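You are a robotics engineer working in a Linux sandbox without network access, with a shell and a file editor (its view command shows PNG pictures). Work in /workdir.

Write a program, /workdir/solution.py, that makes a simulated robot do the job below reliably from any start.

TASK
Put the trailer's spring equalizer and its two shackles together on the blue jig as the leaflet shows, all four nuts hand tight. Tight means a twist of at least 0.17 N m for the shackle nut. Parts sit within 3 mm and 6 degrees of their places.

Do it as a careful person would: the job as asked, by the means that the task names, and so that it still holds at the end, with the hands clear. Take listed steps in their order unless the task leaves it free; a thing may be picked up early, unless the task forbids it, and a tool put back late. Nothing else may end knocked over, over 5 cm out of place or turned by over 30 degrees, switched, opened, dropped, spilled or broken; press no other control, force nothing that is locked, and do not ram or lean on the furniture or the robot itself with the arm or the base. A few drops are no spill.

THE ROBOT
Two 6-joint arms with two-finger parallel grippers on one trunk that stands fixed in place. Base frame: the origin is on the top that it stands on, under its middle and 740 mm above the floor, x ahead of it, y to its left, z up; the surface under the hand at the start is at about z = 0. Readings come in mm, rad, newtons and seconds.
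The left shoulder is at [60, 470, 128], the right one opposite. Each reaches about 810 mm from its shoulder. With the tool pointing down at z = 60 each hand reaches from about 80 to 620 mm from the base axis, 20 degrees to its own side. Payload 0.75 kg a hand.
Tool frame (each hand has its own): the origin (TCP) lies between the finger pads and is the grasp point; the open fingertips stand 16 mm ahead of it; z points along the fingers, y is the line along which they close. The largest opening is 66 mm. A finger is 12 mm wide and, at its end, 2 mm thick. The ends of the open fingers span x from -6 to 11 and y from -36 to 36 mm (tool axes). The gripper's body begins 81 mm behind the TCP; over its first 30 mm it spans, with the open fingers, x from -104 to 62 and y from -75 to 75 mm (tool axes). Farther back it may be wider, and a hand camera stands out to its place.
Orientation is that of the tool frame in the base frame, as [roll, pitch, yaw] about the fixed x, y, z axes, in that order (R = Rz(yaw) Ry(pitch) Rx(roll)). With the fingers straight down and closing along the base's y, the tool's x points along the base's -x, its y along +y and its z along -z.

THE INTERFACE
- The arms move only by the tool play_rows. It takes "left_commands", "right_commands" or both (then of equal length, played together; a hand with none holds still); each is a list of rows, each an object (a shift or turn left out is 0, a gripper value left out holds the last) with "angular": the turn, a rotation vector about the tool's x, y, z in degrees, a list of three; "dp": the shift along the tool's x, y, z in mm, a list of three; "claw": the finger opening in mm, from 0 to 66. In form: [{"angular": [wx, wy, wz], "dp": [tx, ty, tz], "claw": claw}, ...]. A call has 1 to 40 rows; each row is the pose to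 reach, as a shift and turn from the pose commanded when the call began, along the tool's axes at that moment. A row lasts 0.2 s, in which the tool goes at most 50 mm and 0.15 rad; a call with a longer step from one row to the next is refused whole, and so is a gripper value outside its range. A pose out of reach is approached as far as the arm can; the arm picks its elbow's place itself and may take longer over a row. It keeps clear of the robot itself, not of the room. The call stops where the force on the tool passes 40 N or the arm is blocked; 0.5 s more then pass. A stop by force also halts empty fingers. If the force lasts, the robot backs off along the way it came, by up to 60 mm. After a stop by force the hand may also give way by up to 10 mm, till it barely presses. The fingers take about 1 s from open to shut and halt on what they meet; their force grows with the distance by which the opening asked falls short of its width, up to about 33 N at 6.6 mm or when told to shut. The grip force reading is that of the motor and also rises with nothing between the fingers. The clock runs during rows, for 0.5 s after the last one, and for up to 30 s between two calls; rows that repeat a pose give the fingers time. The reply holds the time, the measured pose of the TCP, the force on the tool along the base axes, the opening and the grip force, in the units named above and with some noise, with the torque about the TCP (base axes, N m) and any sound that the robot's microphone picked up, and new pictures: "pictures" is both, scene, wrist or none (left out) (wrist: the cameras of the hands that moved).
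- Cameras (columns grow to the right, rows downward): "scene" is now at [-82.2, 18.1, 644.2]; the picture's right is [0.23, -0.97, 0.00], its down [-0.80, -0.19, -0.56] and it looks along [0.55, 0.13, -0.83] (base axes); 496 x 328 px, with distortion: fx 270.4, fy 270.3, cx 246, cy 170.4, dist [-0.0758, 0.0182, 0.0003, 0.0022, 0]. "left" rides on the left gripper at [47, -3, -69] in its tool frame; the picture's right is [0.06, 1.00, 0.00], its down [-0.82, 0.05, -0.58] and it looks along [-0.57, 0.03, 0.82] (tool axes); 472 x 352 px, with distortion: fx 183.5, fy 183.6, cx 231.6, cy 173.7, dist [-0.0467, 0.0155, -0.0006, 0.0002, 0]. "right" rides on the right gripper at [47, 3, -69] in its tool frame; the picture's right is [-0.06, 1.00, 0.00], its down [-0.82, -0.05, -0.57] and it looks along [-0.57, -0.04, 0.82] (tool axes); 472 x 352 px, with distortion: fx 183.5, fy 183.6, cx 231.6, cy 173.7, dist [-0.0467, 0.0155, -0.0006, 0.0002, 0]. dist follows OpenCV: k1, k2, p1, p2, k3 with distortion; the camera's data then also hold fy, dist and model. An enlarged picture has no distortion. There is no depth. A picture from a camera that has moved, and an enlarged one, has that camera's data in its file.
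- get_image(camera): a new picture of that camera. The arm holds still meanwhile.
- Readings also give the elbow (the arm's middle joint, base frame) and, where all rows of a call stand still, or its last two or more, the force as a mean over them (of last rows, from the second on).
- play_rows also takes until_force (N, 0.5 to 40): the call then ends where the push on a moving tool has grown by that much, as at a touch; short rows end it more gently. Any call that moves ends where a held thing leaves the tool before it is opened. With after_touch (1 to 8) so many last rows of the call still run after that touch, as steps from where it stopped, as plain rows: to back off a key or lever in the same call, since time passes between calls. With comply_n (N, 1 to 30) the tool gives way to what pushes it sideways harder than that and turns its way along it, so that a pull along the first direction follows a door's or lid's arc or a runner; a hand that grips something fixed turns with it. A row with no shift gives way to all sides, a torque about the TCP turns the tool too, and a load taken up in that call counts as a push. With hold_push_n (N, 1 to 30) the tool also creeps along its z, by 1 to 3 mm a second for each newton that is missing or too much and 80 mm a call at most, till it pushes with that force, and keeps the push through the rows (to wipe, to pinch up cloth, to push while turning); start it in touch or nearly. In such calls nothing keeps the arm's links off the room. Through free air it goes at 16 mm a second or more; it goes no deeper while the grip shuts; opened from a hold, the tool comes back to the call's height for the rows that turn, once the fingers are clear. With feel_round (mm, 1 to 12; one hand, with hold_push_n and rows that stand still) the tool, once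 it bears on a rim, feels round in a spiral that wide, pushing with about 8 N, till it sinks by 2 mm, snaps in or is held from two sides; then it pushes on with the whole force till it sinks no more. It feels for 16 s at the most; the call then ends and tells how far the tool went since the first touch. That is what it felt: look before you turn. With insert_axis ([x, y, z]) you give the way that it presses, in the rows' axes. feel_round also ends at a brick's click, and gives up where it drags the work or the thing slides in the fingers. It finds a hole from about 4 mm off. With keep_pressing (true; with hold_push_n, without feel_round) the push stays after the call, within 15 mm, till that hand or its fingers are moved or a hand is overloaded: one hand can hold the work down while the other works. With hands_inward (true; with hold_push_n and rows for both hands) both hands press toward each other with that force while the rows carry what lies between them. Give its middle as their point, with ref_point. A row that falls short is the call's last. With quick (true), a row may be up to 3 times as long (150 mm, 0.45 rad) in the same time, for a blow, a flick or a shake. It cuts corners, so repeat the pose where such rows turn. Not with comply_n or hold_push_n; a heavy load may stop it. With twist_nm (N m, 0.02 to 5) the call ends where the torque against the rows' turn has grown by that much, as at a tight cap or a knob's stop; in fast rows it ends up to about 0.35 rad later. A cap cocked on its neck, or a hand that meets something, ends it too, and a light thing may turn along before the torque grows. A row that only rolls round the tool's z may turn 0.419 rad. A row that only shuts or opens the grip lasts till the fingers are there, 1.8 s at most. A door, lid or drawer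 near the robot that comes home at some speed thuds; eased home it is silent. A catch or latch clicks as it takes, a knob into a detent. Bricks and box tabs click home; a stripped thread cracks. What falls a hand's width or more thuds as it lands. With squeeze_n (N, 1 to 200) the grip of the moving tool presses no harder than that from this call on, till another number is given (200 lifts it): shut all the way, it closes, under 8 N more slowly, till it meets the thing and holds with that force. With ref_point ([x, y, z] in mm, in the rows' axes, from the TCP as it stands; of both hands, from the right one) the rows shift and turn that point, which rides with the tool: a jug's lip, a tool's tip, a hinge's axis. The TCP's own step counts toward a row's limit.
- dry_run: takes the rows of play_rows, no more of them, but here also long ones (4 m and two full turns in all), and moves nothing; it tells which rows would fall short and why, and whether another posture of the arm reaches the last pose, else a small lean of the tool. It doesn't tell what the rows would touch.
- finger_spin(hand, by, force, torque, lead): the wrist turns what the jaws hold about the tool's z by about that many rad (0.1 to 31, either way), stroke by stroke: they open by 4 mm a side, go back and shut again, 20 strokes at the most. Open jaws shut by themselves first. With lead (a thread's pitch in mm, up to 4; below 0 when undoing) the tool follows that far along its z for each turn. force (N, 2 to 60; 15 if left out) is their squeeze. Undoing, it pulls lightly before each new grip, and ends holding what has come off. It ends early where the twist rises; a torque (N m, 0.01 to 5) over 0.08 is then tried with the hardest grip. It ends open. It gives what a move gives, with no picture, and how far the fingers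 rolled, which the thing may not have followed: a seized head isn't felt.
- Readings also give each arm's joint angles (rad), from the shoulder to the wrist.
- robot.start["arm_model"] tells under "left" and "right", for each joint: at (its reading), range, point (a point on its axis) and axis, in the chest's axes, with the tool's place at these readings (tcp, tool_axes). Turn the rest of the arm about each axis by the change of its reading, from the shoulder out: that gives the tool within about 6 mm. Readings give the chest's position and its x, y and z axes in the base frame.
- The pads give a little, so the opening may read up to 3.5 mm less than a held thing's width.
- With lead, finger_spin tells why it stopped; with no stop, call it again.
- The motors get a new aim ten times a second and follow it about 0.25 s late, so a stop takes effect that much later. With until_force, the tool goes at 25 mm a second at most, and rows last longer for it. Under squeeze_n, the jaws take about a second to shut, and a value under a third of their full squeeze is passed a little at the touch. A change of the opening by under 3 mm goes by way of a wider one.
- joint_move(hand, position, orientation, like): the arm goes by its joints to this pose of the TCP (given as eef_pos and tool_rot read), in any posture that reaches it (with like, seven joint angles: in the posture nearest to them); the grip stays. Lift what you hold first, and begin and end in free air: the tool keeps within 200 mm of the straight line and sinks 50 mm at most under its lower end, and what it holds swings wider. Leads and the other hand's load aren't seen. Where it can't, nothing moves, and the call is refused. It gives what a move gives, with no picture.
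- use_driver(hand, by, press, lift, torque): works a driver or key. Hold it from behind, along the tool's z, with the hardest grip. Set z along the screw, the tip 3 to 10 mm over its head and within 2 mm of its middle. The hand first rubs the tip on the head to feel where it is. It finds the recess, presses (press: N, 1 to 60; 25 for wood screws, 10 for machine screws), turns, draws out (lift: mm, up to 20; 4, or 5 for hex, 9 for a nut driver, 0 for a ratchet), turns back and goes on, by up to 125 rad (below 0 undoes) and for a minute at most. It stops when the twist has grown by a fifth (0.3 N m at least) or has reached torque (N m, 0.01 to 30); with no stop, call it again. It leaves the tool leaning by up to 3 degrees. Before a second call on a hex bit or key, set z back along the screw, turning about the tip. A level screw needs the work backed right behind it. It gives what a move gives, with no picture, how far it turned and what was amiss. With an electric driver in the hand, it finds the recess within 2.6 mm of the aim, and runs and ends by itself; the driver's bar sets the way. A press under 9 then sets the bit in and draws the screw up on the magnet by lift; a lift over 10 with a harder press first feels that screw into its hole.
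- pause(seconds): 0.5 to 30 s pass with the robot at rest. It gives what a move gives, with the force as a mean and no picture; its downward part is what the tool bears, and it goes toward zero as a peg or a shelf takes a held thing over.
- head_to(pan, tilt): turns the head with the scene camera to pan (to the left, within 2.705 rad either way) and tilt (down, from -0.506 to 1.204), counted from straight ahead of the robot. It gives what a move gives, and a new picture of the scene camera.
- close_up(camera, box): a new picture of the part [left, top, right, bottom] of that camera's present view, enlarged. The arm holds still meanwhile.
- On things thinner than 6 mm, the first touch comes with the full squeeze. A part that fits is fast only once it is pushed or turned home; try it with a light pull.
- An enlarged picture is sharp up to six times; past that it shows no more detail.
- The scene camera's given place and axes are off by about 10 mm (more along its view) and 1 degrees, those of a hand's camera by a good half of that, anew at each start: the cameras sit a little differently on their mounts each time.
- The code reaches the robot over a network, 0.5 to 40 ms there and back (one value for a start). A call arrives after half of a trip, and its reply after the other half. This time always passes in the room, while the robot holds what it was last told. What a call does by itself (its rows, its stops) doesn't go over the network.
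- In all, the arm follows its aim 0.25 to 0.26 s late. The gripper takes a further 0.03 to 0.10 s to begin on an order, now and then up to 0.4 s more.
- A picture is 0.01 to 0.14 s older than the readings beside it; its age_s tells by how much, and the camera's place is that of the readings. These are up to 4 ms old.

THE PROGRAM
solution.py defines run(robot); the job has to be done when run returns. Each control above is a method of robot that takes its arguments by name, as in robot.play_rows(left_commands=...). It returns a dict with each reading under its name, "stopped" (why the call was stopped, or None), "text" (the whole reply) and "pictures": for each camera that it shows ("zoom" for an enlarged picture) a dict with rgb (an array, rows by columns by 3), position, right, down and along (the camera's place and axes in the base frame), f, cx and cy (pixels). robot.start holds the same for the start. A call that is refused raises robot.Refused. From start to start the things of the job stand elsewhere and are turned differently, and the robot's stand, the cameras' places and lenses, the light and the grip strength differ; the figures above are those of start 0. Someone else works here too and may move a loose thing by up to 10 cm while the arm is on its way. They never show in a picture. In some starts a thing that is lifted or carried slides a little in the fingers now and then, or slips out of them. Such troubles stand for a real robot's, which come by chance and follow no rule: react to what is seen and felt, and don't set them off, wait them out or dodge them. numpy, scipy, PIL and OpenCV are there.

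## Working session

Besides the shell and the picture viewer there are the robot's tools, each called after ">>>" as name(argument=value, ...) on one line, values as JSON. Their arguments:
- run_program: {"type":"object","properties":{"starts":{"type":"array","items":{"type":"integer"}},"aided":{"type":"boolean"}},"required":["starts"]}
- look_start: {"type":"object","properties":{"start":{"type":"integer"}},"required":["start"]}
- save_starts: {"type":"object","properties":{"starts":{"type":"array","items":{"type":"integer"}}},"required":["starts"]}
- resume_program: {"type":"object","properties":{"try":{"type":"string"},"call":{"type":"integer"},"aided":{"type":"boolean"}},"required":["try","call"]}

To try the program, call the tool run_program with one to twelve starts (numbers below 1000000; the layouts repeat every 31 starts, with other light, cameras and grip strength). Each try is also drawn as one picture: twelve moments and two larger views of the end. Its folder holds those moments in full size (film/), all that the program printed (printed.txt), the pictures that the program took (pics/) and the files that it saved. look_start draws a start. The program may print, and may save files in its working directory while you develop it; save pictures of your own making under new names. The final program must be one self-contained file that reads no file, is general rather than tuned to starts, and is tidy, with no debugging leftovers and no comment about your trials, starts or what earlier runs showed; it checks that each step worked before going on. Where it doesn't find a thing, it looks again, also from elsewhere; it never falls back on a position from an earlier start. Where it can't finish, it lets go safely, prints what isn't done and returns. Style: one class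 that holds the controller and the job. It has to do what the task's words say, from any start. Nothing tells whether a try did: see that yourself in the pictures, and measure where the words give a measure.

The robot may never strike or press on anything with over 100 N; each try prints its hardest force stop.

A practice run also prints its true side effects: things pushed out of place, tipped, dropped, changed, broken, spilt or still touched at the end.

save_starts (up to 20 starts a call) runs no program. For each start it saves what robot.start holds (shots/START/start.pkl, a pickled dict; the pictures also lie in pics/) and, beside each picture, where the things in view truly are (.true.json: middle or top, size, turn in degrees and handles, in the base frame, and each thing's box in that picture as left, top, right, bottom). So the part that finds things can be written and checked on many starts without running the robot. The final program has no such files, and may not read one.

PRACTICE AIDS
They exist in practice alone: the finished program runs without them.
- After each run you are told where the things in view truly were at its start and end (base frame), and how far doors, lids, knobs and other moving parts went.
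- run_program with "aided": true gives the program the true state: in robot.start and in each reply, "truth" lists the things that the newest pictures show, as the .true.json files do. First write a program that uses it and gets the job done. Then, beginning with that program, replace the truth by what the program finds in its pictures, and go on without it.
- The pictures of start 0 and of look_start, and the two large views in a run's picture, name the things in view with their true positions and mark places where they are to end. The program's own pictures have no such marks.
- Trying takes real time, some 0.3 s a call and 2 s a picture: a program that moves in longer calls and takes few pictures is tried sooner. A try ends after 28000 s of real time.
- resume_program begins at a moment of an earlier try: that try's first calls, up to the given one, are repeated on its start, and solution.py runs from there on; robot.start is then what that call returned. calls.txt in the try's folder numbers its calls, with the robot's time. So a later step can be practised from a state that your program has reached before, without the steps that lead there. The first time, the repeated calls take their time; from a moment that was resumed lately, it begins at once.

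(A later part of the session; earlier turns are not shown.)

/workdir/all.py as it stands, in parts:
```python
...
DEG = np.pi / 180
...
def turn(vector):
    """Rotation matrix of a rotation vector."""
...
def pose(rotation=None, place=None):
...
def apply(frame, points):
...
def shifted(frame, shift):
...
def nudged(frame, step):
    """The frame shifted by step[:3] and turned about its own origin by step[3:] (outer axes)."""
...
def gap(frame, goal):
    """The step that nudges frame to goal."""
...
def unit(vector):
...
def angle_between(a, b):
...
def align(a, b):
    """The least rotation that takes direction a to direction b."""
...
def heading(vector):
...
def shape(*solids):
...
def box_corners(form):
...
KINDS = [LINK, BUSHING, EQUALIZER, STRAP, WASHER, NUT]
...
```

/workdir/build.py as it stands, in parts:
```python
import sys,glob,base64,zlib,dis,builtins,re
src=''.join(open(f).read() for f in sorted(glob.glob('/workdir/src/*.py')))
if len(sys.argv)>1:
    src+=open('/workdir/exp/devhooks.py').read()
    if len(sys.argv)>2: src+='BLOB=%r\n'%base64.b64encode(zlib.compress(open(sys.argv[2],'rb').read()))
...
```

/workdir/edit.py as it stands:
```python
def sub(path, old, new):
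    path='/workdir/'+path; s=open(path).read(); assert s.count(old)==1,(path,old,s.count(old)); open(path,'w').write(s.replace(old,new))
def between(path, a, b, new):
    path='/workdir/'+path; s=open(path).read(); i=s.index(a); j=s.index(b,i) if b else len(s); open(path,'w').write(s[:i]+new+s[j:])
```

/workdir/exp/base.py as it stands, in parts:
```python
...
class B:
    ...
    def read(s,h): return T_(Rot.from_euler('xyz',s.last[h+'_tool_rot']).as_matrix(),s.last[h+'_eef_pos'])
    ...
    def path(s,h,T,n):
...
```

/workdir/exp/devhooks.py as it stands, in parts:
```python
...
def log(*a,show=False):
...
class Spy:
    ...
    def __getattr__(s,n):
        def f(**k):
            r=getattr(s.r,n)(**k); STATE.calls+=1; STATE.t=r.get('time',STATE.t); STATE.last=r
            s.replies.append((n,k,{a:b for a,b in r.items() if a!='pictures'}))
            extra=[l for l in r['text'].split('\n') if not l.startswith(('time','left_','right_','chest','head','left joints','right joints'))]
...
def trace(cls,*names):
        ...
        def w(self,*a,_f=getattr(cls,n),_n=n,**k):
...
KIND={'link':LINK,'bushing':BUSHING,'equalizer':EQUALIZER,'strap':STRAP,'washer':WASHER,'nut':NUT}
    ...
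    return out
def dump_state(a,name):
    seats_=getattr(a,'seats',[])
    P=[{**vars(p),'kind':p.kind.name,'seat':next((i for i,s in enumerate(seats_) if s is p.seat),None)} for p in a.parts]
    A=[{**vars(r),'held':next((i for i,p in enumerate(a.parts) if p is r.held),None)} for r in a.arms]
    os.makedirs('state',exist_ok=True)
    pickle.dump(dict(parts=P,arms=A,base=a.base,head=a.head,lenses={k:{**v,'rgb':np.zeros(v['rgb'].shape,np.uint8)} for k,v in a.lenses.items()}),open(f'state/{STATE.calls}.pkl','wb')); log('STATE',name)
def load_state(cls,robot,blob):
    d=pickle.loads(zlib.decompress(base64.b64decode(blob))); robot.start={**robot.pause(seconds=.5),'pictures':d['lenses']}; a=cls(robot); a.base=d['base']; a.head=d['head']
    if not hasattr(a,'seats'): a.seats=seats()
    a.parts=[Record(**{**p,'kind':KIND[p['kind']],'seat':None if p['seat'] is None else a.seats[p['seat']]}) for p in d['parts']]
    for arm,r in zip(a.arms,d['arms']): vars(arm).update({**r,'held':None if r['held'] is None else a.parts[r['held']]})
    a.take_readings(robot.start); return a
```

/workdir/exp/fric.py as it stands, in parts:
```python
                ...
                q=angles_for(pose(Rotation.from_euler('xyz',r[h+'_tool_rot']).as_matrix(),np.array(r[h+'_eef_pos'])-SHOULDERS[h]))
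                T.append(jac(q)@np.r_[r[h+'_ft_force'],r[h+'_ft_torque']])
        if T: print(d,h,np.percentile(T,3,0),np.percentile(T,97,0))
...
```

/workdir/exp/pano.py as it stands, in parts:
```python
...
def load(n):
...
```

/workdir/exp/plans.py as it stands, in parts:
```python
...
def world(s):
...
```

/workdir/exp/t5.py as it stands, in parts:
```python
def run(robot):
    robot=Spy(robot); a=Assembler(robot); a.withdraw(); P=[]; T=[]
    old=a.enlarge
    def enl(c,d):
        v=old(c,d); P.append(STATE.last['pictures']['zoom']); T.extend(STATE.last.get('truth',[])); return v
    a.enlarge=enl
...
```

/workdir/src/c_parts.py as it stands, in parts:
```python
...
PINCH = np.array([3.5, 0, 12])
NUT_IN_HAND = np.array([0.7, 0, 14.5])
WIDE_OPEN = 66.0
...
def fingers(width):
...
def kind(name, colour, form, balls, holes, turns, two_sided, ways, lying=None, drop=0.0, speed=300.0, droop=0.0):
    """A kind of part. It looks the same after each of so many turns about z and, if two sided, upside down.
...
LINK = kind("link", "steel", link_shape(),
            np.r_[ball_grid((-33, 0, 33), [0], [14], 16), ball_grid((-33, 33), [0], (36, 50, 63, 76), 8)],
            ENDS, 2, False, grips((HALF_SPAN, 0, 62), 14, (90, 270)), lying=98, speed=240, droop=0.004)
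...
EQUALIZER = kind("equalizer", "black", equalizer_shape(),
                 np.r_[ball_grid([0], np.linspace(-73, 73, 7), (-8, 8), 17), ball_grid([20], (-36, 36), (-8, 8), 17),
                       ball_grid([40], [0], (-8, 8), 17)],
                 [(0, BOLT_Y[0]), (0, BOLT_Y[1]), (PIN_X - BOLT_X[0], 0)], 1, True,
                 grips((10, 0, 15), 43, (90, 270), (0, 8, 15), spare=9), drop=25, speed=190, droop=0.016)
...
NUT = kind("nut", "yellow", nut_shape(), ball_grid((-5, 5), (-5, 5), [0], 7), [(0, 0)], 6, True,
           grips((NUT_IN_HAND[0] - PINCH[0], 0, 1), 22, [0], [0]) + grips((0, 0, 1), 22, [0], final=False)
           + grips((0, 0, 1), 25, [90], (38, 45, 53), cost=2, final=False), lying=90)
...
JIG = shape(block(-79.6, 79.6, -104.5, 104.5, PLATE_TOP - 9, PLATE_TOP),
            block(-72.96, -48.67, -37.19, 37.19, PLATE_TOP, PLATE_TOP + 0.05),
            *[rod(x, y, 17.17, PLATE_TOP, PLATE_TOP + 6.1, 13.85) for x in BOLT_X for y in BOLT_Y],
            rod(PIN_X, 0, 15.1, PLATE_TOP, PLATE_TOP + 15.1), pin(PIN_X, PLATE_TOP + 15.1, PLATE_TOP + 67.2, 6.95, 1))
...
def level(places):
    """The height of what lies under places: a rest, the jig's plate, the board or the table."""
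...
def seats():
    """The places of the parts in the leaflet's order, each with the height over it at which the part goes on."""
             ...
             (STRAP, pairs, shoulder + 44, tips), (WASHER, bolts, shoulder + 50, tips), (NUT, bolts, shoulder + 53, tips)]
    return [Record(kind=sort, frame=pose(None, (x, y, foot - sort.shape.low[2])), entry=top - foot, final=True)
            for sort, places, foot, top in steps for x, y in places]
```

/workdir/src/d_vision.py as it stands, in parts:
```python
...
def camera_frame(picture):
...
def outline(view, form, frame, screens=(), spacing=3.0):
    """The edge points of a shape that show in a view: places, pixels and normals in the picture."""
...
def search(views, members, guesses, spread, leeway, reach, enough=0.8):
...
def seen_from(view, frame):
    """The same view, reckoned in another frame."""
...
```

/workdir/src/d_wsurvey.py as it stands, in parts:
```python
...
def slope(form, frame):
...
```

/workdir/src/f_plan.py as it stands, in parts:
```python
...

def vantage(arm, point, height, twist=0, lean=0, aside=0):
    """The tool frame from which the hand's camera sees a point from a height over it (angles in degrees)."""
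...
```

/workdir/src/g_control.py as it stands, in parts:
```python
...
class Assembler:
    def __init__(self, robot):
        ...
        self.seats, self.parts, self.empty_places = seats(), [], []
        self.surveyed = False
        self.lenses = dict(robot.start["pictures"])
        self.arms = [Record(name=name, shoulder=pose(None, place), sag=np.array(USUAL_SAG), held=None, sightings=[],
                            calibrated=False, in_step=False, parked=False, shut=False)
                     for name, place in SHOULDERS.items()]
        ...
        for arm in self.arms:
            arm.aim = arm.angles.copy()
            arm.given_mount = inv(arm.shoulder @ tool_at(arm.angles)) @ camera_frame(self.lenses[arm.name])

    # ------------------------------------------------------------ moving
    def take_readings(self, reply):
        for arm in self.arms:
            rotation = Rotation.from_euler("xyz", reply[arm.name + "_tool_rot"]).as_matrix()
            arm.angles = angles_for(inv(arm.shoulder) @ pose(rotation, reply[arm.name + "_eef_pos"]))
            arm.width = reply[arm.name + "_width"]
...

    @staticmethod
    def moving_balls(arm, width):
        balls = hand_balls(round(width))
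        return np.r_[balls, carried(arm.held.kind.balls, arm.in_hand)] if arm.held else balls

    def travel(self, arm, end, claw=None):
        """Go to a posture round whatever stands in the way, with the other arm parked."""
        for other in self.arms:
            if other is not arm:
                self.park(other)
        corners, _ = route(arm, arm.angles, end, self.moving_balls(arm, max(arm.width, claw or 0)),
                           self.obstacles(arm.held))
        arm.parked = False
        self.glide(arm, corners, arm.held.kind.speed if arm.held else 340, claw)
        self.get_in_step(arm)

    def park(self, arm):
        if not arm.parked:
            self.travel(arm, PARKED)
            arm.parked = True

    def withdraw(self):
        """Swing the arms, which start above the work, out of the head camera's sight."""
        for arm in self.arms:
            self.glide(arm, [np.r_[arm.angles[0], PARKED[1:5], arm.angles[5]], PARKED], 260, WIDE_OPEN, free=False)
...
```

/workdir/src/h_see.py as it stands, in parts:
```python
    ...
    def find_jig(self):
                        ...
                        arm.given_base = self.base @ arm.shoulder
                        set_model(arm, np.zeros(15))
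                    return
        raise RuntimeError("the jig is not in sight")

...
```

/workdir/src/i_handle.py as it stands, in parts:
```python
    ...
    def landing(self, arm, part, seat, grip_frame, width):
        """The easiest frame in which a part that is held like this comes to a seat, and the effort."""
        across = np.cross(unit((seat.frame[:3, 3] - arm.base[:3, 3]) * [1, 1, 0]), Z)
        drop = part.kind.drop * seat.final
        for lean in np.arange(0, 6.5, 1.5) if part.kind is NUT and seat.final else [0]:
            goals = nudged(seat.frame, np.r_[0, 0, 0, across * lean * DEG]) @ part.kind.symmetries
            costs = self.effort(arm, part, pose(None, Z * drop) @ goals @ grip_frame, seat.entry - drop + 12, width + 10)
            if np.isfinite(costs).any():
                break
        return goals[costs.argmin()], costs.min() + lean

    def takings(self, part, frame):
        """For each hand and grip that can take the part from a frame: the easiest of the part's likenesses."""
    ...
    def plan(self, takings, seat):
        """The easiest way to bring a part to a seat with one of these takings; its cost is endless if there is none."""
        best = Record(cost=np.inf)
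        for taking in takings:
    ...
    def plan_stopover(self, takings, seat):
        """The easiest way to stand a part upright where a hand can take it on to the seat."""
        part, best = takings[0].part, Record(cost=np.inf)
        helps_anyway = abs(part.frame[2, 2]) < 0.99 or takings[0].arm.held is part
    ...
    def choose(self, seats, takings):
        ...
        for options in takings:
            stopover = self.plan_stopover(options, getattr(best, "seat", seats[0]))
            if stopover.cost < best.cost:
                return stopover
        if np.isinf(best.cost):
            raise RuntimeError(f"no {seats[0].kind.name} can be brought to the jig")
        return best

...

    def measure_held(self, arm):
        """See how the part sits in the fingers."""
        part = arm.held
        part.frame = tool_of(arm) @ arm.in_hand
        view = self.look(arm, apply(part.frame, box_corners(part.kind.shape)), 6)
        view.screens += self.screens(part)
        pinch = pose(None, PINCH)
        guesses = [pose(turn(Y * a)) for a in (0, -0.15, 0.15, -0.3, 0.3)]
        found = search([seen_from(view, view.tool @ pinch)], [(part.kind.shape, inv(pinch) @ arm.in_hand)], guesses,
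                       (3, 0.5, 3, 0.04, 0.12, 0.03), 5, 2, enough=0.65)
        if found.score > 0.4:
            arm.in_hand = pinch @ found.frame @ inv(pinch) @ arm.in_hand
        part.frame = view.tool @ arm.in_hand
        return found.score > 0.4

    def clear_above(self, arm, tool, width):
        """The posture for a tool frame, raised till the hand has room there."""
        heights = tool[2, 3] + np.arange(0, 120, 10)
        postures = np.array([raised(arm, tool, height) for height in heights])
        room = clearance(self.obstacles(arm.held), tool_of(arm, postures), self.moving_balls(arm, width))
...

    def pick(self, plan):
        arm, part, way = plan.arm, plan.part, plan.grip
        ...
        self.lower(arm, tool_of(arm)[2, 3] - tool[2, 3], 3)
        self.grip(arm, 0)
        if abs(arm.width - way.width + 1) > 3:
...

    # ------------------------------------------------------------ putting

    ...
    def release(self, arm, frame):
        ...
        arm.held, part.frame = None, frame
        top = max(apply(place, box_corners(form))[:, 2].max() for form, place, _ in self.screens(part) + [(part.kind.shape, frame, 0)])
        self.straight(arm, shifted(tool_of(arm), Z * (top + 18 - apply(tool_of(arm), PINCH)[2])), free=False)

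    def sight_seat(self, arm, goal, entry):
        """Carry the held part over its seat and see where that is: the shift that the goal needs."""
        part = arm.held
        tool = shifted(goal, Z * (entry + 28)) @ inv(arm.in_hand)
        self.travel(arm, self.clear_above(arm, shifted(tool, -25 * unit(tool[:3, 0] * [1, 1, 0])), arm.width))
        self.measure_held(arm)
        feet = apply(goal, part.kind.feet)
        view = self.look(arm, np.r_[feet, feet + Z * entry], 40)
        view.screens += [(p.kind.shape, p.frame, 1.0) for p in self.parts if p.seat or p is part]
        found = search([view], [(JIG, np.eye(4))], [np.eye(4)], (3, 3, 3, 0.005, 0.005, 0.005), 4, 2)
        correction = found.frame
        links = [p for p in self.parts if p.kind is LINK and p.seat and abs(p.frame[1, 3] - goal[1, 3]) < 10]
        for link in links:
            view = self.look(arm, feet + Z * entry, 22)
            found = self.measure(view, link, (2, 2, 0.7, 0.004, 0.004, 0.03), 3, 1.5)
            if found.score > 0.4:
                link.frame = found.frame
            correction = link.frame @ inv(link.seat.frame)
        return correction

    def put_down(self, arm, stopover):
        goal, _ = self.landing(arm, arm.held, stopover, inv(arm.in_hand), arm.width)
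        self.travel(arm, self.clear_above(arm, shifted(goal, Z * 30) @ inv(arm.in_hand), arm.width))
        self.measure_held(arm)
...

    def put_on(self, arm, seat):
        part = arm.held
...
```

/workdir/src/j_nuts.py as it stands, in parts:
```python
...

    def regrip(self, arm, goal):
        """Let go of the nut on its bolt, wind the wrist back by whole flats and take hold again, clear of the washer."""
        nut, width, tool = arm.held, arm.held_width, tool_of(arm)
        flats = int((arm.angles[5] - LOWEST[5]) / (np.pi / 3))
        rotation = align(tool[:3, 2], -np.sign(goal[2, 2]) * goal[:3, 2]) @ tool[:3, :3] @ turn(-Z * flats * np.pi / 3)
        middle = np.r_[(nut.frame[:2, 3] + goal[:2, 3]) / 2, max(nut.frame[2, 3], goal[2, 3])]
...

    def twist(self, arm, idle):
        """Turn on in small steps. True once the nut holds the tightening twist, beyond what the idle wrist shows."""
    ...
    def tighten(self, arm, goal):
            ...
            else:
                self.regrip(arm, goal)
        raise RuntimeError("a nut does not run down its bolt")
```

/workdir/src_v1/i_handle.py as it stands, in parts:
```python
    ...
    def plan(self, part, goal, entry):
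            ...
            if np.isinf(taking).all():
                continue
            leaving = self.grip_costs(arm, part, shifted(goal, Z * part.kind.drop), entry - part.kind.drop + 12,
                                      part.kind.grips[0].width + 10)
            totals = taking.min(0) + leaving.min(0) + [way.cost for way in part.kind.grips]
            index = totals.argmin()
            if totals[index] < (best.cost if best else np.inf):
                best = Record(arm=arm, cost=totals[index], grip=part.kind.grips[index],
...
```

```bash
cd /workdir && cat > /tmp/e3.py <<'EOF'
import sys; sys.path.insert(0,'/workdir')
from edit import *
sub('src/f_plan.py','def vantage(','''def leaning(arm, frame, degrees):
    """The frame tipped about its origin, with its top towards an arm's shoulder."""
    across = np.cross(unit((frame[:3, 3] - arm.base[:3, 3]) * [1, 1, 0]), Z)
    return nudged(frame, np.r_[0, 0, 0, across * degrees * DEG])


def vantage(''')
sub('src/i_handle.py','''        across = np.cross(unit((seat.frame[:3, 3] - arm.base[:3, 3]) * [1, 1, 0]), Z)
''','')
sub('src/i_handle.py','nudged(seat.frame, np.r_[0, 0, 0, across * lean * DEG]) @','leaning(arm, seat.frame, lean) @')
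sub('src/i_handle.py','''            if np.isfinite(costs).any():
                break
        return goals[costs.argmin()], costs.min() + lean
''','''            if np.isfinite(costs).any():
                break
        wound_up = 3 * motors_for(arm, goals @ grip_frame)[:, 5] * spins
        return goals[np.argmin(costs + wound_up)], costs.min() + lean
''')
sub('src/i_handle.py','''        drop = part.kind.drop * seat.final
        for lean in np.arange(0, 6.5, 1.5) if part.kind is NUT and seat.final else [0]:''','''        drop, spins = part.kind.drop * seat.final, part.kind is NUT and seat.final
        for lean in np.arange(0, 8, 1.5) if spins else [0]:''')
between('src/i_handle.py','    def measure_held(','    def clear_above(','''    def measure_held(self, arm):
        """See how the part sits in the fingers; it may have slid, or swung about the line along which they close."""
        part = arm.held
        part.frame = tool_of(arm) @ arm.in_hand
        view = self.look(arm, apply(part.frame, box_corners(part.kind.shape)), 8)
        view.screens += self.screens(part)
        pinch, best = pose(None, PINCH), Record(frame=np.eye(4), score=0.3)
        for swings in ((0, 0.15, 0.3), np.arange(0.45, 1.8, 0.15)):
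            guesses = [pose(turn(Y * angle)) for swing in swings for angle in {swing, -swing}]
            found = search([seen_from(view, view.tool @ pinch)], [(part.kind.shape, inv(pinch) @ arm.in_hand)], guesses,
                           (3, 0.5, 3, 0.04, 0.12, 0.03), 6, 2, enough=0.65)
            if found.score > best.score + 0.1 and found.count > 40:
                best = found
            if best.score > 0.55:
                break
        arm.in_hand = pinch @ best.frame @ inv(pinch) @ arm.in_hand
        part.frame = view.tool @ arm.in_hand

''')
between('src/i_handle.py','    def pick(self, plan):','    # ------------------------------------------------------------ putting','''    def locate(self, arm, part):
        """See with a hand's camera just where a part is; at a step of the ground, also how high and how it leans."""
        form = part.kind.shape
        view = self.look(arm, apply(part.frame, box_corners(form)), 12)
        found = self.measure(view, part, (8, 8, 4, 0.02, 0.02, 0.1), 12, 3)
        if slope(form, part.frame).any() or found.score < 0.55:
            guesses = [pose(turn(Z * yaw), Z * z) for yaw in (0, -0.3, 0.3) for z in (0, -9, 9)]
            loose = self.measure(view, part, (8, 8, 4, 0.15, 0.15, 0.2), 12, 3, guesses)
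            found = loose if loose.score > found.score + 0.03 else found
        if found.score < 0.45 or found.count < 30:
            self.empty_places.append(part.frame[:3, 3])
            raise RuntimeError(f"a {part.kind.name} is not where it was")
        part.frame = found.frame

    def take_hold(self, plan):
        arm, part, way = plan.arm, plan.part, plan.grip
        part.frame = plan.start
        tool = part.frame @ way.frame
        above = top_of(part) - apply(tool, PINCH)[2] + 12
        aside = tool @ pose(None, -15 * X)
        back = (apply(tool, PINCH)[2] + above + 20 - apply(aside, PINCH)[2]) / tool[2, 2]
        self.travel(arm, self.clear_above(arm, aside @ pose(None, back * Z), WIDE_OPEN), WIDE_OPEN)
        self.locate(arm, part)
        tool = part.frame @ way.frame
        self.glide(arm, [raised(arm, tool, tool[2, 3] + above + extra) for extra in (18, 0)], 130, way.opening)
        snug = way.opening - way.width < 15
        self.settle(arm, shifted(tool, Z * (above - 6)), [PINCH], 5, 0.8 if snug else 3.0)
        self.straight(arm, shifted(tool, Z * 3.5))
        self.settle(arm, tool, [PINCH], 2, 1.0, 0 if snug else 3)
        self.lower(arm, tool_of(arm)[2, 3] - tool[2, 3], 3)
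        self.grip(arm, 0)
        if abs(arm.width - way.width + 1) > 3:
            raise RuntimeError(f"the fingers missed a {part.kind.name}")
        arm.held, arm.in_hand, arm.held_width = part, inv(way.frame), arm.width
        arm.taken_at, arm.mishaps = tool, 0
        arm.sag[1] += part.kind.droop

    def pick(self, plan):
        arm, seat = plan.arm, self.seat_under(plan.part)
        self.take_hold(plan)
        if seat:
            self.straight(arm, shifted(tool_of(arm), Z * (seat.entry - misfit(plan.part, seat.frame)[1])), 40, free=False)
        self.glide(arm, [raised(arm, tool_of(arm), tool_of(arm)[2, 3] + (15 if seat else 40))], 70)
        self.measure_held(arm)

''')
between('src/i_handle.py','        top = max(apply(place','    def sight_seat(','''        top = max(top_of(other) for other in self.parts if norm(other.frame[:3, 3] - frame[:3, 3]) < 170)
        self.straight(arm, shifted(tool_of(arm), Z * max(top + 18 - apply(tool_of(arm), PINCH)[2], 10)), free=False)

''')
between('src/i_handle.py','    def sight_seat(','    def put_down(','''    def sight_seat(self, arm, goal, entry):
        """Carry the held part over its seat and see where that is: the motion by which the goal is to be corrected."""
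        part = arm.held
        tool = shifted(goal, Z * (entry + 28)) @ inv(arm.in_hand)
        self.travel(arm, self.clear_above(arm, shifted(tool, -25 * unit(tool[:3, 0] * [1, 1, 0])), arm.width))
        self.measure_held(arm)
        feet = apply(goal, part.kind.feet)
        view = self.look(arm, np.r_[feet, feet + Z * entry], 40)
        view.screens += [(p.kind.shape, p.frame, 1.0) for p in self.parts if p.seat or p is part]
        found = search([view], [(JIG, np.eye(4))], [np.eye(4)], (3, 3, 3, 0.005, 0.005, 0.005), 4, 2)
        correction = found.frame if found.score > 0.45 else np.eye(4)
        for link in [p for p in self.parts if p.kind is LINK and p.seat and abs(p.frame[1, 3] - goal[1, 3]) < 10]:
            view = self.look(arm, feet + Z * entry, 22)
            found = self.measure(view, link, (2, 2, 0.7, 0.004, 0.004, 0.03), 3, 1.5)
            if found.score > 0.4:
                link.frame = found.frame
            elif found.count > 60 and arm.mishaps:
                link.seat = None
                raise RuntimeError("a link is not in its rings")
            correction = link.frame @ inv(link.seat.frame)
        return correction

''')
between('src/i_handle.py','    def put_on(',None,'''    def lay_back(self, arm):
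        """Lay the held part down where it was taken, just as it hangs in the fingers."""
        frame = arm.taken_at @ arm.in_hand
        rim = apply(frame, arm.held.kind.shape.edges[:, :3])
        rise = Z * max(0, (level(rim) - rim[:, 2]).max())
        self.travel(arm, self.clear_above(arm, shifted(arm.taken_at, rise + 30 * Z), arm.width))
        self.straight(arm, shifted(arm.taken_at, rise), 40, free=False)
        self.release(arm, shifted(frame, rise))
        self.surveyed = False

    def put_on(self, arm, seat):
        part = arm.held
        aimed, _ = self.landing(arm, part, seat, inv(arm.in_hand), arm.width)
        correction = self.sight_seat(arm, aimed, seat.entry)
        goal, seat.seen = correction @ aimed, correction @ seat.frame
        self.slip_over(arm, shifted(goal, Z * seat.entry), 2.0 if part.kind is EQUALIZER else 0.8, 1.5)
        if part.kind is EQUALIZER:
            self.straight(arm, shifted(goal, Z * 54) @ inv(arm.in_hand), 30)
            self.slip_over(arm, shifted(goal, Z * 44), 0.7, 1.0)
        if part.kind is NUT:
            self.tighten(arm, seat.seen)
        else:
            self.straight(arm, shifted(goal, Z * part.kind.drop) @ inv(arm.in_hand), 40, free=False)
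        self.leave_on(arm, seat)

    def leave_on(self, arm, seat):
        """Let go of a part on its seat and look at it."""
        part = arm.held
        self.release(arm, part.frame if part.kind is NUT else seat.seen)
        tool = tool_of(arm)
        self.glide(arm, [raised(arm, shifted(tool, -20 * unit(tool[:3, 0] * [1, 1, 0])), 0)], claw=WIDE_OPEN)
        self.check_seat(arm, part, seat)

    def check_seat(self, arm, part, seat):
        """Count a part as done if it is seen to sit on its seat. False if it is nowhere over that seat."""
        corners = apply(seat.seen, box_corners(part.kind.shape))
        view = self.look(arm, np.r_[corners, corners + Z * seat.entry / 3])
        guesses = [pose(None, Z * (seat.seen[2, 3] + rise - part.frame[2, 3])) for rise in np.arange(0, seat.entry + 1, 5)]
        found = self.measure(view, part, (2, 2, 2, 0.03, 0.03, 0.05), 3, guesses=guesses)
        if found.score < 0.45:
            return False
        part.frame = found.frame
        aside, rise, angle = misfit(part, seat.seen)
        if aside < 3.5 and abs(rise) < 2.5 and angle < 4 * DEG and (part.tight or part.kind is not NUT):
            part.seat = seat
        return True
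''')
# ---- nuts
between('src/j_nuts.py','        rotation = align(','        self.grip(arm, 0)','''        rotation = align(tool[:3, 2], -Z) @ tool[:3, :3] @ turn(-Z * flats * np.pi / 3)
        middle = np.r_[(nut.frame[:2, 3] + goal[:2, 3]) / 2, max(nut.frame[2, 3], goal[2, 3])]
        tools = np.array([leaning(arm, pose(rotation, middle), lean) for lean in np.arange(0, 8, 0.5)])
        postures = motors_for(arm, tools @ pose(None, -NUT_IN_HAND))
        self.grip(arm, width + 12)
        for speed in (700, 40, 40, 40, 40):
            self.glide(arm, [postures[np.argmax(postures[:, 2] > LOWEST[2])]], speed)
            miss = apply(inv(tool_of(arm)), middle) - NUT_IN_HAND
            if (abs(miss) < [1.8, 3, 2.5]).all():
                break
''')
sub('src/j_nuts.py','''< 2.5:
                return
''','''< 2.5:
                nut.tight = True
                return
''')
sub('src/j_nuts.py','flats = int((arm.angles[5] - LOWEST[5]) / (np.pi / 3))','flats = int((arm.angles[5] - LOWEST[5] - 0.03) / (np.pi / 3))')
# ---- parts
sub('src/c_parts.py','''    return [Record(kind=sort, frame=pose(None, (x, y, foot - sort.shape.low[2])), entry=top - foot, final=True)
            for sort, places, foot, top in steps for x, y in places]
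''','''    frames = [(sort, pose(None, (x, y, foot - sort.shape.low[2])), top - foot)
              for sort, places, foot, top in steps for x, y in places]
    return [Record(kind=sort, frame=frame, seen=frame, entry=entry, final=True) for sort, frame, entry in frames]


def top_of(part):
    return apply(part.frame, part.kind.shape.edges[:, :3])[:, 2].max()


def misfit(part, frame):
    """How far a part is from a frame: to the side, upwards, and by which angle."""
    relative = inv(frame) @ part.frame
    cosines = abs(np.diag(relative)[[0, 2] if len(part.kind.feet) > 1 else [2]])
    return norm(relative[:2, 3]), relative[2, 3], np.arccos(min(*cosines, 1))
''')
sub('src/g_control.py','''        self.surveyed = False
''','''        self.jig_found = self.surveyed = self.upset = False
''')
sub('src/g_control.py','''            arm.aim = arm.angles.copy()
            arm.given_mount = inv(arm.shoulder @ tool_at(arm.angles)) @ camera_frame(self.lenses[arm.name])
''','''            arm.aim, arm.given_base = arm.angles.copy(), arm.shoulder
            arm.given_mount = inv(arm.shoulder @ tool_at(arm.angles)) @ camera_frame(self.lenses[arm.name])
            set_model(arm, np.zeros(15))
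''')
sub('src/h_see.py','''                        set_model(arm, np.zeros(15))
                    return
''','''                        set_model(arm, arm.model)
                    self.jig_found = True
                    return
''')
open('/workdir/src/k_job.py','w').write('''
    # ------------------------------------------------------------ the job

    def free_seats(self, sort=None):
        return [seat for seat in self.seats if (sort is None or seat.kind is sort)
                and not any(part.seat is seat for part in self.parts)]

    def seat_under(self, part):
        """The free seat onto which a part has come at least some of the way."""
        for seat in self.free_seats(part.kind):
            aside, rise, angle = misfit(part, seat.frame)
            if aside < 7 and -8 < rise < seat.entry + 1 and angle < 25 * DEG:
                return seat
        return None

    def deliver(self, arm, seat=None):
        """Bring the held part to its seat or, if this grip won't do for that, to a place where it can be taken anew."""
        part = arm.held
        square = abs(arm.in_hand[2, 2]) > np.cos(5 * DEG) and (abs(arm.in_hand[:3, 3] - NUT_IN_HAND) < [3.5, 3, 6]).all()
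        final = (square or part.kind is not NUT) and arm.mishaps < 2 and part.kind is self.free_seats()[0].kind
        takings = [Record(part=part, arm=arm, cost=0.0, grip=Record(frame=inv(arm.in_hand), width=arm.width, final=final))]
        if seat is None or np.isinf(self.plan(takings, seat).cost):
            seat = self.choose(self.free_seats(part.kind), [takings]).seat
        if seat is None:
            self.lay_back(arm)
        elif seat.final:
            self.put_on(arm, seat)
        else:
            self.put_down(arm, seat)

    def rework(self, part, seat):
        """Take another look at a part that is on its seat but not known to be right, and put it on again if need be."""
        arm = min(self.arms, key=lambda option: norm(option.base[:3, 3] - seat.frame[:3, 3]))
        self.travel(arm, self.clear_above(arm, vantage(arm, part.frame[:3, 3], 140, lean=15), WIDE_OPEN), WIDE_OPEN)
        if not self.check_seat(arm, part, seat):
            self.parts = [other for other in self.parts if other is not part]
            raise RuntimeError(f"a {part.kind.name} is not on its seat")
        if part.seat:
            return
        plan = self.plan(self.takings(part, part.frame), seat)
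        if plan.seat is None:
            raise RuntimeError(f"a {part.kind.name} that does not sit right cannot be gripped")
        if part.kind is NUT and misfit(part, seat.seen)[1] < seat.entry - 4:
            self.take_hold(plan)
            self.tighten(plan.arm, seat.seen)
            self.leave_on(plan.arm, seat)
        else:
            self.pick(plan)
            self.deliver(plan.arm, seat)

    def prepare(self):
        if not self.jig_found:
            self.withdraw()
            self.find_jig()
        if not self.surveyed:
            self.survey()
        for arm in self.arms[::-1]:
            if not arm.calibrated:
                self.calibrate(arm)

    def advance(self):
        """Bring one part of the leaflet's next step nearer to its seat."""
        sort = self.free_seats()[0].kind
        for arm in self.arms:
            if arm.held:
                return self.deliver(arm)
        for part in self.parts:
            if part.kind is sort and not part.seat and self.seat_under(part):
                return self.rework(part, self.seat_under(part))
        self.prepare()
        loose = [part for part in self.parts if part.kind is sort and not part.seat]
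        plan = self.choose(self.free_seats(sort), [self.takings(part, part.frame) for part in loose])
        if plan.seat is None:
            raise RuntimeError(f"no {sort.name} can be gripped" if loose else f"a {sort.name} is not to be found")
        self.pick(plan)
        return self.deliver(plan.arm, plan.seat)

    def recover(self):
        """After a setback: let go of what is lost, unknown or on its bolt, and lift the hand clear."""
        self.take_readings(self.robot.pause(seconds=1))
        self.surveyed = False
        for arm in self.arms:
            part = arm.held
            if part and arm.shut:
                part.frame = tool_of(arm) @ arm.in_hand
            if part:
                arm.mishaps += 1
                seat = self.seat_under(Record(kind=part.kind, frame=shifted(part.frame, -Z * 7)))
                if abs(arm.width - arm.held_width) > 4 or (seat and misfit(part, seat.frame)[1] < seat.entry - 4):
                    self.release(arm, pose(part.frame, seat.seen[:3, 3]) if seat else part.frame)
            elif arm.shut:
                self.grip(arm, arm.width + 10)
            if not arm.parked:
                clear = self.clear_above(arm, shifted(tool_of(arm), Z * 15), arm.width)
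                self.straight(arm, tool_of(arm, clear), free=False)
            self.get_in_step(arm)
        self.upset = False

    def stand_back(self):
        for arm in self.arms:
            if arm.held:
                self.lay_back(arm)
        for arm in self.arms:
            self.park(arm)

    def attempt(self, step):
        """Take a step, after recovering from the last setback. True if it went through."""
        try:
            if self.upset:
                self.recover()
            step()
        except (RuntimeError, self.robot.Refused) as setback:
            print(f"Setback: {setback}.")
            self.upset = True
        return not self.upset

    def work(self):
        fewest, fruitless = len(self.seats), 0
        while self.free_seats() and fruitless < 12:
            self.attempt(self.advance)
            fruitless = 0 if len(self.free_seats()) < fewest else fruitless + 1
            fewest = min(fewest, len(self.free_seats()))
        if not any(self.attempt(self.stand_back) for _ in range(4)):
            print("Not done: the hands could not be drawn back.")
        if self.free_seats():
            print("Not done: still to be put on are", ", ".join(seat.kind.name for seat in self.free_seats()) + ".")
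        else:
            print("Done: the equalizer and both shackles are together, and all four nuts are tight.")
''')
sub('src/i_handle.py','''its cost is endless if there is none."""
        best = Record(cost=np.inf)''','''its seat is None if there is none."""
        best = Record(cost=np.inf, seat=None)''')
sub('src/i_handle.py','part, best = takings[0].part, Record(cost=np.inf)','part, best = takings[0].part, Record(cost=np.inf, seat=None)')
sub('src/i_handle.py','getattr(best, "seat", seats[0])','best.seat or seats[0]')
sub('src/i_handle.py','''        if np.isinf(best.cost):
            raise RuntimeError(f"no {seats[0].kind.name} can be brought to the jig")
''','')
open('/workdir/src/z_run.py','w').write('''

def run(robot):
    Assembler(robot).work()
''')
EOF
python3 /tmp/e3.py && python3 build.py && cat exp/plans.py
```

```text
import sys,json
from dev import *
KIND={'link':LINK,'bushing':BUSHING,'equalizer':EQUALIZER,'strap':STRAP,'washer':WASHER,'nut':NUT}
def things_of(s):
    out=[]
    for f in sorted(glob.glob(f'shots/{s}/pics/*.true.json')):
        d=json.load(open(f)); d=d if isinstance(d,list) else d['things']
        for t in d:
            if t['name'].split()[-1] in KIND and not any(norm(np.array(t['centre'])-o['centre'])<2 for o in out): out.append(t)
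    return out
def world(s):
    st=pickle.load(open(f'shots/{s}/start.pkl','rb')); a=Assembler(Record(start=st)); things=things_of(s)
    J=np.array(max([t['centre'] for t in things if 'strap' in t['name']],key=lambda c:c[1]))*[1,1,0]+[-55,175,0]
    a.base=pose(None,-J)
    for arm in a.arms: arm.given_base=a.base@arm.shoulder; set_model(arm,np.zeros(15)); arm.angles=PARKED.copy()
    for t in things:
        k=KIND[t['name'].split()[-1]]; R=turn(Z*(t['yaw']+(90 if k is not NUT else 0))*DEG)@turn(X*t['tilt']*DEG)
        a.parts.append(Record(kind=k,seat=None,frame=pose(R,np.array(t['centre'])-J)@pose(None,{'link':[0,0,-41.5],'equalizer':[-20,0,0]}.get(k.name,[0,0,0]))))
    return a,J
if __name__=='__main__':
  for s in map(int,sys.argv[1:]):
    a,J=world(s); S=seats(); out=[]; t0=time.time()
    for k in KIND.values():
        for it in range(14):
            free=[x for x in S if x.kind is k and not any(p.seat is x for p in a.parts)]; loose=[p for p in a.parts if p.kind is k and not p.seat]
            if not free or not loose: break
            try: plan=a.choose(free,[a.takings(p,p.frame) for p in loose])
            except RuntimeError: out.append('FAIL %s %s'%(k.name,[(p.frame[:3,3]+J).round().astype(int).tolist() for p in loose])); break
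            out.append('%s%s%d%s:%.0f'%(k.name[0].upper(),plan.arm.name[0],round(angle_between(plan.grip.frame[:3,2],-Z)/DEG),'' if plan.seat.final else '*',plan.cost))
            plan.part.frame=plan.seat.frame; plan.part.seat=plan.seat if plan.seat.final else None
    print(s,J[:2].astype(int),'%.0fs'%(time.time()-t0),' '.join(out))
```

```bash
cd /workdir && cat > /tmp/e4.py <<'EOF'
import sys; sys.path.insert(0,'/workdir')
from edit import *
sub('src/k_job.py','def seat_under(self, part):','def seat_under(self, part, margin=1.0):')
sub('src/k_job.py','seat.entry + 1 and','seat.entry + margin and')
between('src/k_job.py','            if part and arm.shut:','            elif arm.shut:','''            if part:
                part.frame = tool_of(arm) @ arm.in_hand
                lost = abs(arm.width - arm.held_width) > 4
                seat = self.seat_under(part, 40 if lost else -4)
                arm.mishaps += 1
                if lost or seat:
                    self.release(arm, pose(part.frame, seat.seen[:3, 3]) if seat else part.frame)
''')
EOF
python3 /tmp/e4.py && cat > exp/fake.py <<'EOF'
import dev, copy
from plans import *
def trial(s,p):
    rng=np.random.default_rng(s); w,J=world(s); st=w.robot.start; T=w.parts
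    while sum(x.kind is NUT for x in T)<4: T.append(Record(kind=NUT,seat=None,frame=pose(None,(-150,-100-45*len(T)%200,15))))
    for x in T: x.tight=False
    class R:
        class Refused(Exception): pass
        start=st; q={'left':w.arms[0].aim.copy(),'right':w.arms[1].aim.copy()}; width={'left':66,'right':66}; want=20; torque=0; t=0; n=0
        def reply(s,stopped=None):
            r={'stopped':stopped,'text':''}; s.n+=1
            for k in s.q:
                f=pose(None,SHOULDERS[k])@tool_at(s.q[k]+USUAL_SAG); r.update({k+'_tool_rot':Rotation.from_matrix(f[:3,:3]).as_euler('xyz'),k+'_eef_pos':f[:3,3],k+'_width':s.width[k],k+'_ft_force':[0,0,0],k+'_ft_torque':[0,0,s.torque]})
            return r
        def play_rows(s,left_commands=None,right_commands=None,twist_nm=None,quick=False):
            k='left' if left_commands else 'right'; rows=left_commands or right_commands; t0=tool_at(s.q[k]); last=np.eye(4); arm=a.arms[k=='right']; s.t+=.2*len(rows)+.5
            stop=rng.integers(len(rows)) if rng.random()<p else -1
            for i,r in enumerate(rows):
                f=pose(turn(np.array(r['angular'])*DEG),r['dp']); g=gap(last,f); last=f
                if norm(g[:3])>50*(1+2*quick) or norm(g[3:])>.15*(1+2*quick): print('LONG ROW',g,quick); raise s.Refused('long')
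                if 'claw' in r and not (r['claw']==0 and s.width[k]==0): s.width[k]=r['claw'] or s.want
                s.q[k]=angles_for(t0@f)
                if i==stop:
                    if arm.held and rng.random()<.5: s.width[k]=0
                    return s.reply('force')
            s.torque=0
            if arm.held and arm.held.kind is NUT:
                z=(tool_of(arm)@arm.in_hand)[2,3]
                if twist_nm: arm.in_hand=shifted(arm.in_hand,Z*1.2)
                if z<94.5:
                    s.torque=.4
                    if twist_nm: s.q[k]=angles_for(t0); return s.reply('the torque grew')
            return s.reply()
        def joint_move(s,hand,position,orientation): s.q[hand]=angles_for(inv(pose(None,SHOULDERS[hand]))@pose(Rotation.from_euler('xyz',orientation).as_matrix(),position)); return s.reply()
        def pause(s,seconds): return s.reply()
        def head_to(s,**k): return s.reply()
        def close_up(s,camera,box):
            L=dict(st['pictures'][camera]); L['rgb']=np.zeros((12,12,3),np.uint8)
            if camera!='scene':
                arm=a.arms[camera=='right']; f=arm.shoulder@tool_at(s.q[camera]+USUAL_SAG)@arm.given_mount; L.update(position=f[:3,3],right=f[:3,0],down=f[:3,1],along=f[:3,2])
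            return {'pictures':{'zoom':L}}
    r=R(); a=Assembler(r)
    dev.search=lambda v,m,g,*x,**k: Record(frame=g[0],score=.8 if rng.random()>3*p else .2,count=100,information=np.eye(6)*10)
    dev.blue_plates=lambda v:[(J,0)]; dev.find_leaflet=lambda v:np.eye(4)
    dev.find_parts=lambda v,sorts,t:[Record(kind=x.kind,frame=x.frame,merit=1.3) for x in T if any(x.kind is k for k in sorts) and not any(norm(x.frame[:3,3]-o.frame[:3,3])<5 for o in a.parts)]
    th=a.take_hold; out=[]
    def take(plan): r.want=plan.grip.width-1; out.append('%s%s%s'%(plan.part.kind.name[0].upper(),plan.arm.name[0],'' if plan.seat.final else '*')); th(plan)
    a.take_hold=take; t0=time.time(); msgs=[]; dev.print=lambda *x:msgs.append(' '.join(x)); a.work()
    from collections import Counter
    print(s,'cpu %.0f sim %.0f calls %d'%(time.time()-t0,r.t,r.n),' '.join(out),dict(Counter(m[:45] for m in msgs)))
for s in sys.argv[2:]: trial(int(s),float(sys.argv[1]))
EOF
(./py exp/fake.py 0 5 6 > /tmp/s1.txt 2>&1 & ./py exp/fake.py 0.02 0 15 13 > /tmp/s2.txt 2>&1; wait; tail -n 12 /tmp/s1.txt /tmp/s2.txt)
```

```text
==> /tmp/s1.txt <==
5 cpu 34 sim 765 calls 411 Ll Ll Bl Bl Bl Bl Bl El Sr Sr Wr Wr Wr Wr Nr Nr Nr* Nl Nr* Nr {'Done: the equalizer and both shackles are tog': 1}
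6 cpu 30 sim 724 calls 392 Lr Lr Br Br Br Bl Bl El* Er Sr Sr Wr Wr Wr Wr Nr Nr Nr Nr {'Done: the equalizer and both shackles are tog': 1}

==> /tmp/s2.txt <==
0 cpu 103 sim 1449 calls 799 Ll Ll Br Br Br Br Bl Bl El Sr Sr* Sl Wr Wr Wr Wr* Wr* Wl Wr* Wl Nr Nr Nr Nr Nr Nr Nr Nr Nr* Nl Nr* Nr* Nl Nr* Nr* Nl Nr* Nr* Nr* Nl {'Setback: the right arm did not get there (for': 18, 'Setback: the left arm did not get there (forc': 3, 'Done: the equalizer and both shackles are tog': 1}
15 cpu 57 sim 951 calls 549 Ll Ll Br Br Br Br Bl El* Er Er Sr Sr Wr Wr Wr Wr Wr Nr Nr Nr Nr Nr Nr Nr Nr Nr Nr {'Setback: the right arm did not get there (for': 10, 'Setback: a washer is not where it was.': 1, 'Setback: a nut that does not sit right cannot': 5, 'Not done: still to be put on are nut.': 1}
13 cpu 30 sim 933 calls 517 Ll Ll Ll Br Bl Bl Bl Br Bl El* Er Sr Sr Wr Wr Wr Wr Nl Nl Nl Nr Nr Nr {'Setback: the right arm did not get there (for': 7, 'Setback: the left arm did not get there (forc': 3, 'Done: the equalizer and both shackles are tog': 1}
```

```bash
cd /workdir && cat > /tmp/e5.py <<'EOF'
import sys; sys.path.insert(0,'/workdir')
from edit import *
between('src/j_nuts.py','    def regrip(','    def twist(','''    @staticmethod
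    def wound_back(arm, nut):
        """The posture, as upright as reach allows, that has the fingers at a nut's flats and a whole stroke ahead."""
        flats = [pose(turn(Z * (heading(nut.frame[:, 0]) + k * np.pi / 3)) @ turn(Y * np.pi), nut.frame[:3, 3])
                 for k in range(6)]
        for lean in np.arange(0, 8, 0.5):
            postures = motors_for(arm, np.array([leaning(arm, flat, lean) for flat in flats]) @ pose(None, -NUT_IN_HAND))
            if within_limits(postures).any():
                return min(postures[within_limits(postures)], key=lambda posture: posture[5])
        raise RuntimeError("a bolt is out of reach")

    def regrip(self, arm, nut):
        """Take a nut on its bolt by its flats, clear of the washer, with the wrist wound back."""
        for speed in (700, 40, 40, 40, 40):
            self.glide(arm, [self.wound_back(arm, nut)], speed)
            miss = apply(inv(tool_of(arm)), nut.frame[:3, 3]) - NUT_IN_HAND
            if (abs(miss) < [1.8, 3, 2.5]).all():
                break
        self.grip(arm, 0)
        if abs(arm.width - nut.width) > 1.3:
            raise RuntimeError("the fingers did not get the flats of a nut")
        arm.held, arm.in_hand = nut, pose(turn(Y * np.pi), NUT_IN_HAND + miss * [1, 0, 1])

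''')
between('src/j_nuts.py','            else:\n                self.regrip','        raise RuntimeError("a nut does not run','''                continue
            nut.frame[:3, 3] = *(nut.frame[:2, 3] + goal[:2, 3]) / 2, max(nut.frame[2, 3], goal[2, 3])
            arm.held = None
            self.grip(arm, nut.width + 12)
            self.regrip(arm, nut)
''')
s=open('/workdir/src/j_nuts.py').read().replace('arm.held_width','arm.held.width'); open('/workdir/src/j_nuts.py','w').write(s)
sub('src/k_job.py','arm.held_width','part.width')
sub('src/i_handle.py','arm.held_width =','part.width =')
between('src/k_job.py','        plan = self.plan(self.takings(part, part.frame), seat)','    def prepare(','''        if part.kind is NUT and misfit(part, seat.seen)[1] < seat.entry - 4:
            tool = tool_of(arm, self.wound_back(arm, part))
            self.travel(arm, self.clear_above(arm, shifted(tool, Z * 20), 45), 45)
            self.straight(arm, shifted(tool, Z * 3))
            self.regrip(arm, part)
            self.tighten(arm, seat.seen)
            self.leave_on(arm, seat)
            return
        plan = self.plan(self.takings(part, part.frame), seat)
        if plan.seat is None:
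            raise RuntimeError(f"a {part.kind.name} that does not sit right cannot be gripped")
        self.pick(plan)
        self.deliver(plan.arm, seat)

''')
sub('src/g_control.py','calibrated=False, in_step','mishaps=0, calibrated=False, in_step')
sub('build.py',"for f in sorted(glob.glob('/workdir/src/*.py')))","for f in sorted(glob.glob('/workdir/src/[a-y]*.py' if len(sys.argv)>1 else '/workdir/src/*.py')))")
between('exp/devhooks.py','def dump_state(',None,'''def dump_state(a,name):
    d={k:v for k,v in vars(a).items() if k not in('robot','lenses') and not callable(v)}
    d['lenses']={k:{**v,'rgb':np.zeros(v['rgb'].shape,np.uint8)} for k,v in a.lenses.items()}
    class P(pickle.Pickler):
        def persistent_id(s,o): return next((k.name for k in KINDS if k is o),None)
    import io; b=io.BytesIO(); P(b).dump(d); os.makedirs('state',exist_ok=True); open(f'state/{STATE.calls}.pkl','wb').write(zlib.compress(b.getvalue())); log('STATE',name)
def load_state(cls,robot,blob):
    import io
    class U(pickle.Unpickler):
        def persistent_load(s,n): return KIND[n]
    a=cls.__new__(cls); vars(a).update(U(io.BytesIO(zlib.decompress(zlib.decompress(base64.b64decode(blob))))).load()); a.robot=robot
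    a.take_readings(robot.pause(seconds=.5)); return a
_print=print
def print(*a):
    line=' '.join(map(str,a))
    if line.startswith(('Setback','Done','Not done')): return log(line[:150],show=True)
    _print(line)
_find_parts=find_parts
def find_parts(view,sorts,table):
    STATE.quiet=True; t=time.process_time(); F=_find_parts(view,sorts,table); STATE.quiet=False
    if sorts:
        im=np.clip(view.rgb[...,::-1]*1.2,0,255).astype(np.uint8).copy()
        for p in F:
            for u,w in outline(view,p.kind.shape,p.frame)[1]: im[int(round(w)),int(round(u))]=(0,0,255)
        os.makedirs('fit',exist_ok=True); cv2.imwrite('fit/%03d.jpg'%STATE.n,im); log('parts#%d'%STATE.n,'cpu',time.process_time()-t,'; '.join('%s %.2f %s %d'%(p.kind.name[:2],p.merit,p.frame[:3,3].round().astype(int),np.arccos(min(1,abs(p.frame[2,2])))/DEG) for p in F)); STATE.n+=1
    return F
def _truth(a,part):
    tr=[t for t in (STATE.truth or []) if part.kind.name in t['name']]; m=apply(part.frame,part.kind.shape.middle)
    if not tr: return None
    J=np.r_[(np.round((inv(a.base)[:2,3]-[355,-35])/50)*50+[355,-35]),0]; t=min(tr,key=lambda t:norm(t['centre']-J-m))
    return 'true %s %s %s'%((t['centre']-J).round().astype(int),t['yaw'],t['tilt'])
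def _hook(name,after=None,before=None):
    f=getattr(Assembler,name)
    def w(self,*a,**k):
        if before: before(self,*a)
        r=f(self,*a,**k)
        if after: after(self,r,*a)
        return r
    setattr(Assembler,name,w)
_hook('attempt',before=lambda a,step:dump_state(a,step.__name__))
_hook('deliver',before=lambda a,arm,*r:dump_state(a,'held'))
_hook('take_hold',before=lambda a,p:log('PLAN',p.part.kind.name,p.arm.name,p.part.frame[:3,3],'->',p.seat.frame[:3,3],'' if p.seat.final else 'stopover','tilt',angle_between(p.grip.frame[:3,2],-Z)/DEG,'cost',p.cost))
_hook('locate',after=lambda a,r,arm,part:log('LOCATED',apply(part.frame,part.kind.shape.middle),'tilt',np.arccos(min(1,abs(part.frame[2,2])))/DEG,_truth(a,part)))
_hook('measure_held',after=lambda a,r,arm:log('HELD',apply(arm.held.frame,arm.held.kind.shape.middle),'tilt',np.arccos(min(1,abs(arm.held.frame[2,2])))/DEG,'in',arm.in_hand[:3,3],'w',arm.width,_truth(a,arm.held)))
_hook('check_seat',after=lambda a,r,arm,part,seat:log('SEAT',part.kind.name,r,part.seat is seat,part.frame[:3,3]-seat.frame[:3,3],np.array(misfit(part,seat.seen))*[1,1,57.3],_truth(a,part),show=part.seat is not seat))
_hook('roll',after=lambda a,r,arm,ang:log('roll',ang,r,'q6',arm.angles[5],'M',arm.torque[2],'w',arm.width))
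trace(Assembler,'settle','lower','straight','travel','grip','calibrate','release','slip_over','regrip','twist')
''')
sub('exp/devhooks.py',"STATE.last=r\n","STATE.last=r; STATE.truth=r.get('truth')\n")
open('/workdir/exp/full.py','w').write('''def run(robot):
    robot=Spy(robot); a=load_state(Assembler,robot,BLOB) if 'BLOB' in globals() else Assembler(robot)
    try: a.work()
    except Exception: log(traceback.format_exc()[-500:],show=True)
    pickle.dump(robot.replies,open('replies.pkl','wb'))
''')
EOF
python3 /tmp/e5.py && (./py exp/fake.py 0.02 15 > /tmp/s1.txt 2>&1 & ./py exp/fake.py 0.04 9 > /tmp/s2.txt 2>&1; wait; tail -n 12 /tmp/s1.txt /tmp/s2.txt); python3 build.py exp/full.py
cat > /tmp/hooktest.py <<'EOF'
import re,os,sys
s=open('/workdir/exp/fake.py').read().replace('from plans import *','from plans import *\nos=__import__("os"); os.makedirs("/tmp/ht",exist_ok=True); os.chdir("/tmp/ht"); os.path.exists("shots") or os.symlink("/workdir/shots","shots"); exec(open("/workdir/exp/devhooks.py").read(),vars(dev)); dev.STATE.truth=None')
sys.argv=['',"0.01","4"]; exec(s)
import base64,zlib
print(len(dev.load_state(Assembler,Record(pause=lambda seconds:pickle.load(open('shots/4/start.pkl','rb'))),base64.b64encode(zlib.compress(open('state/0.pkl','rb').read()))).free_seats()))
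EOF
cp /tmp/hooktest.py exp/hooktest.py; ./py exp/hooktest.py 2>&1 | tail -5 | cut -c1-300
```

```text
==> /tmp/s1.txt <==
15 cpu 24 sim 905 calls 512 Ll Ll Br Br Br Br Bl El* Er Er Sr Sr Wr Wr Wr Wr Wr Nr Nr Nr Nr Nr Nr {'Setback: the right arm did not get there (for': 9, 'Setback: a washer is not where it was.': 1, 'Done: the equalizer and both shackles are tog': 1}

==> /tmp/s2.txt <==
9 cpu 23 sim 917 calls 537 Ll Ll Br Br Br Bl Bl Bl El Er Sr Sr Sr Wr Wr Wr Wr Wr Nr Nr Nr Nr Nr {'Setback: the right arm did not get there (for': 16, 'Setback: a nut is not on its seat.': 1, 'Not done: still to be put on are nut, nut, nu': 1}
UNDEFINED {'BLOB'}
4 cpu 15 sim 774 calls 413 Lr Ll Bl Bl Bl Bl Bl El Sr Sr Wr Wr Wr Wr Wr Nl Nr Nr Nr Nr Nr {'   0    0.0 SEAT strap False False [ 0.0  0.0': 1, 'Setback: the right arm did not get there (for': 3, 'Done: the equalizer and both shackles are tog': 1}
0
```

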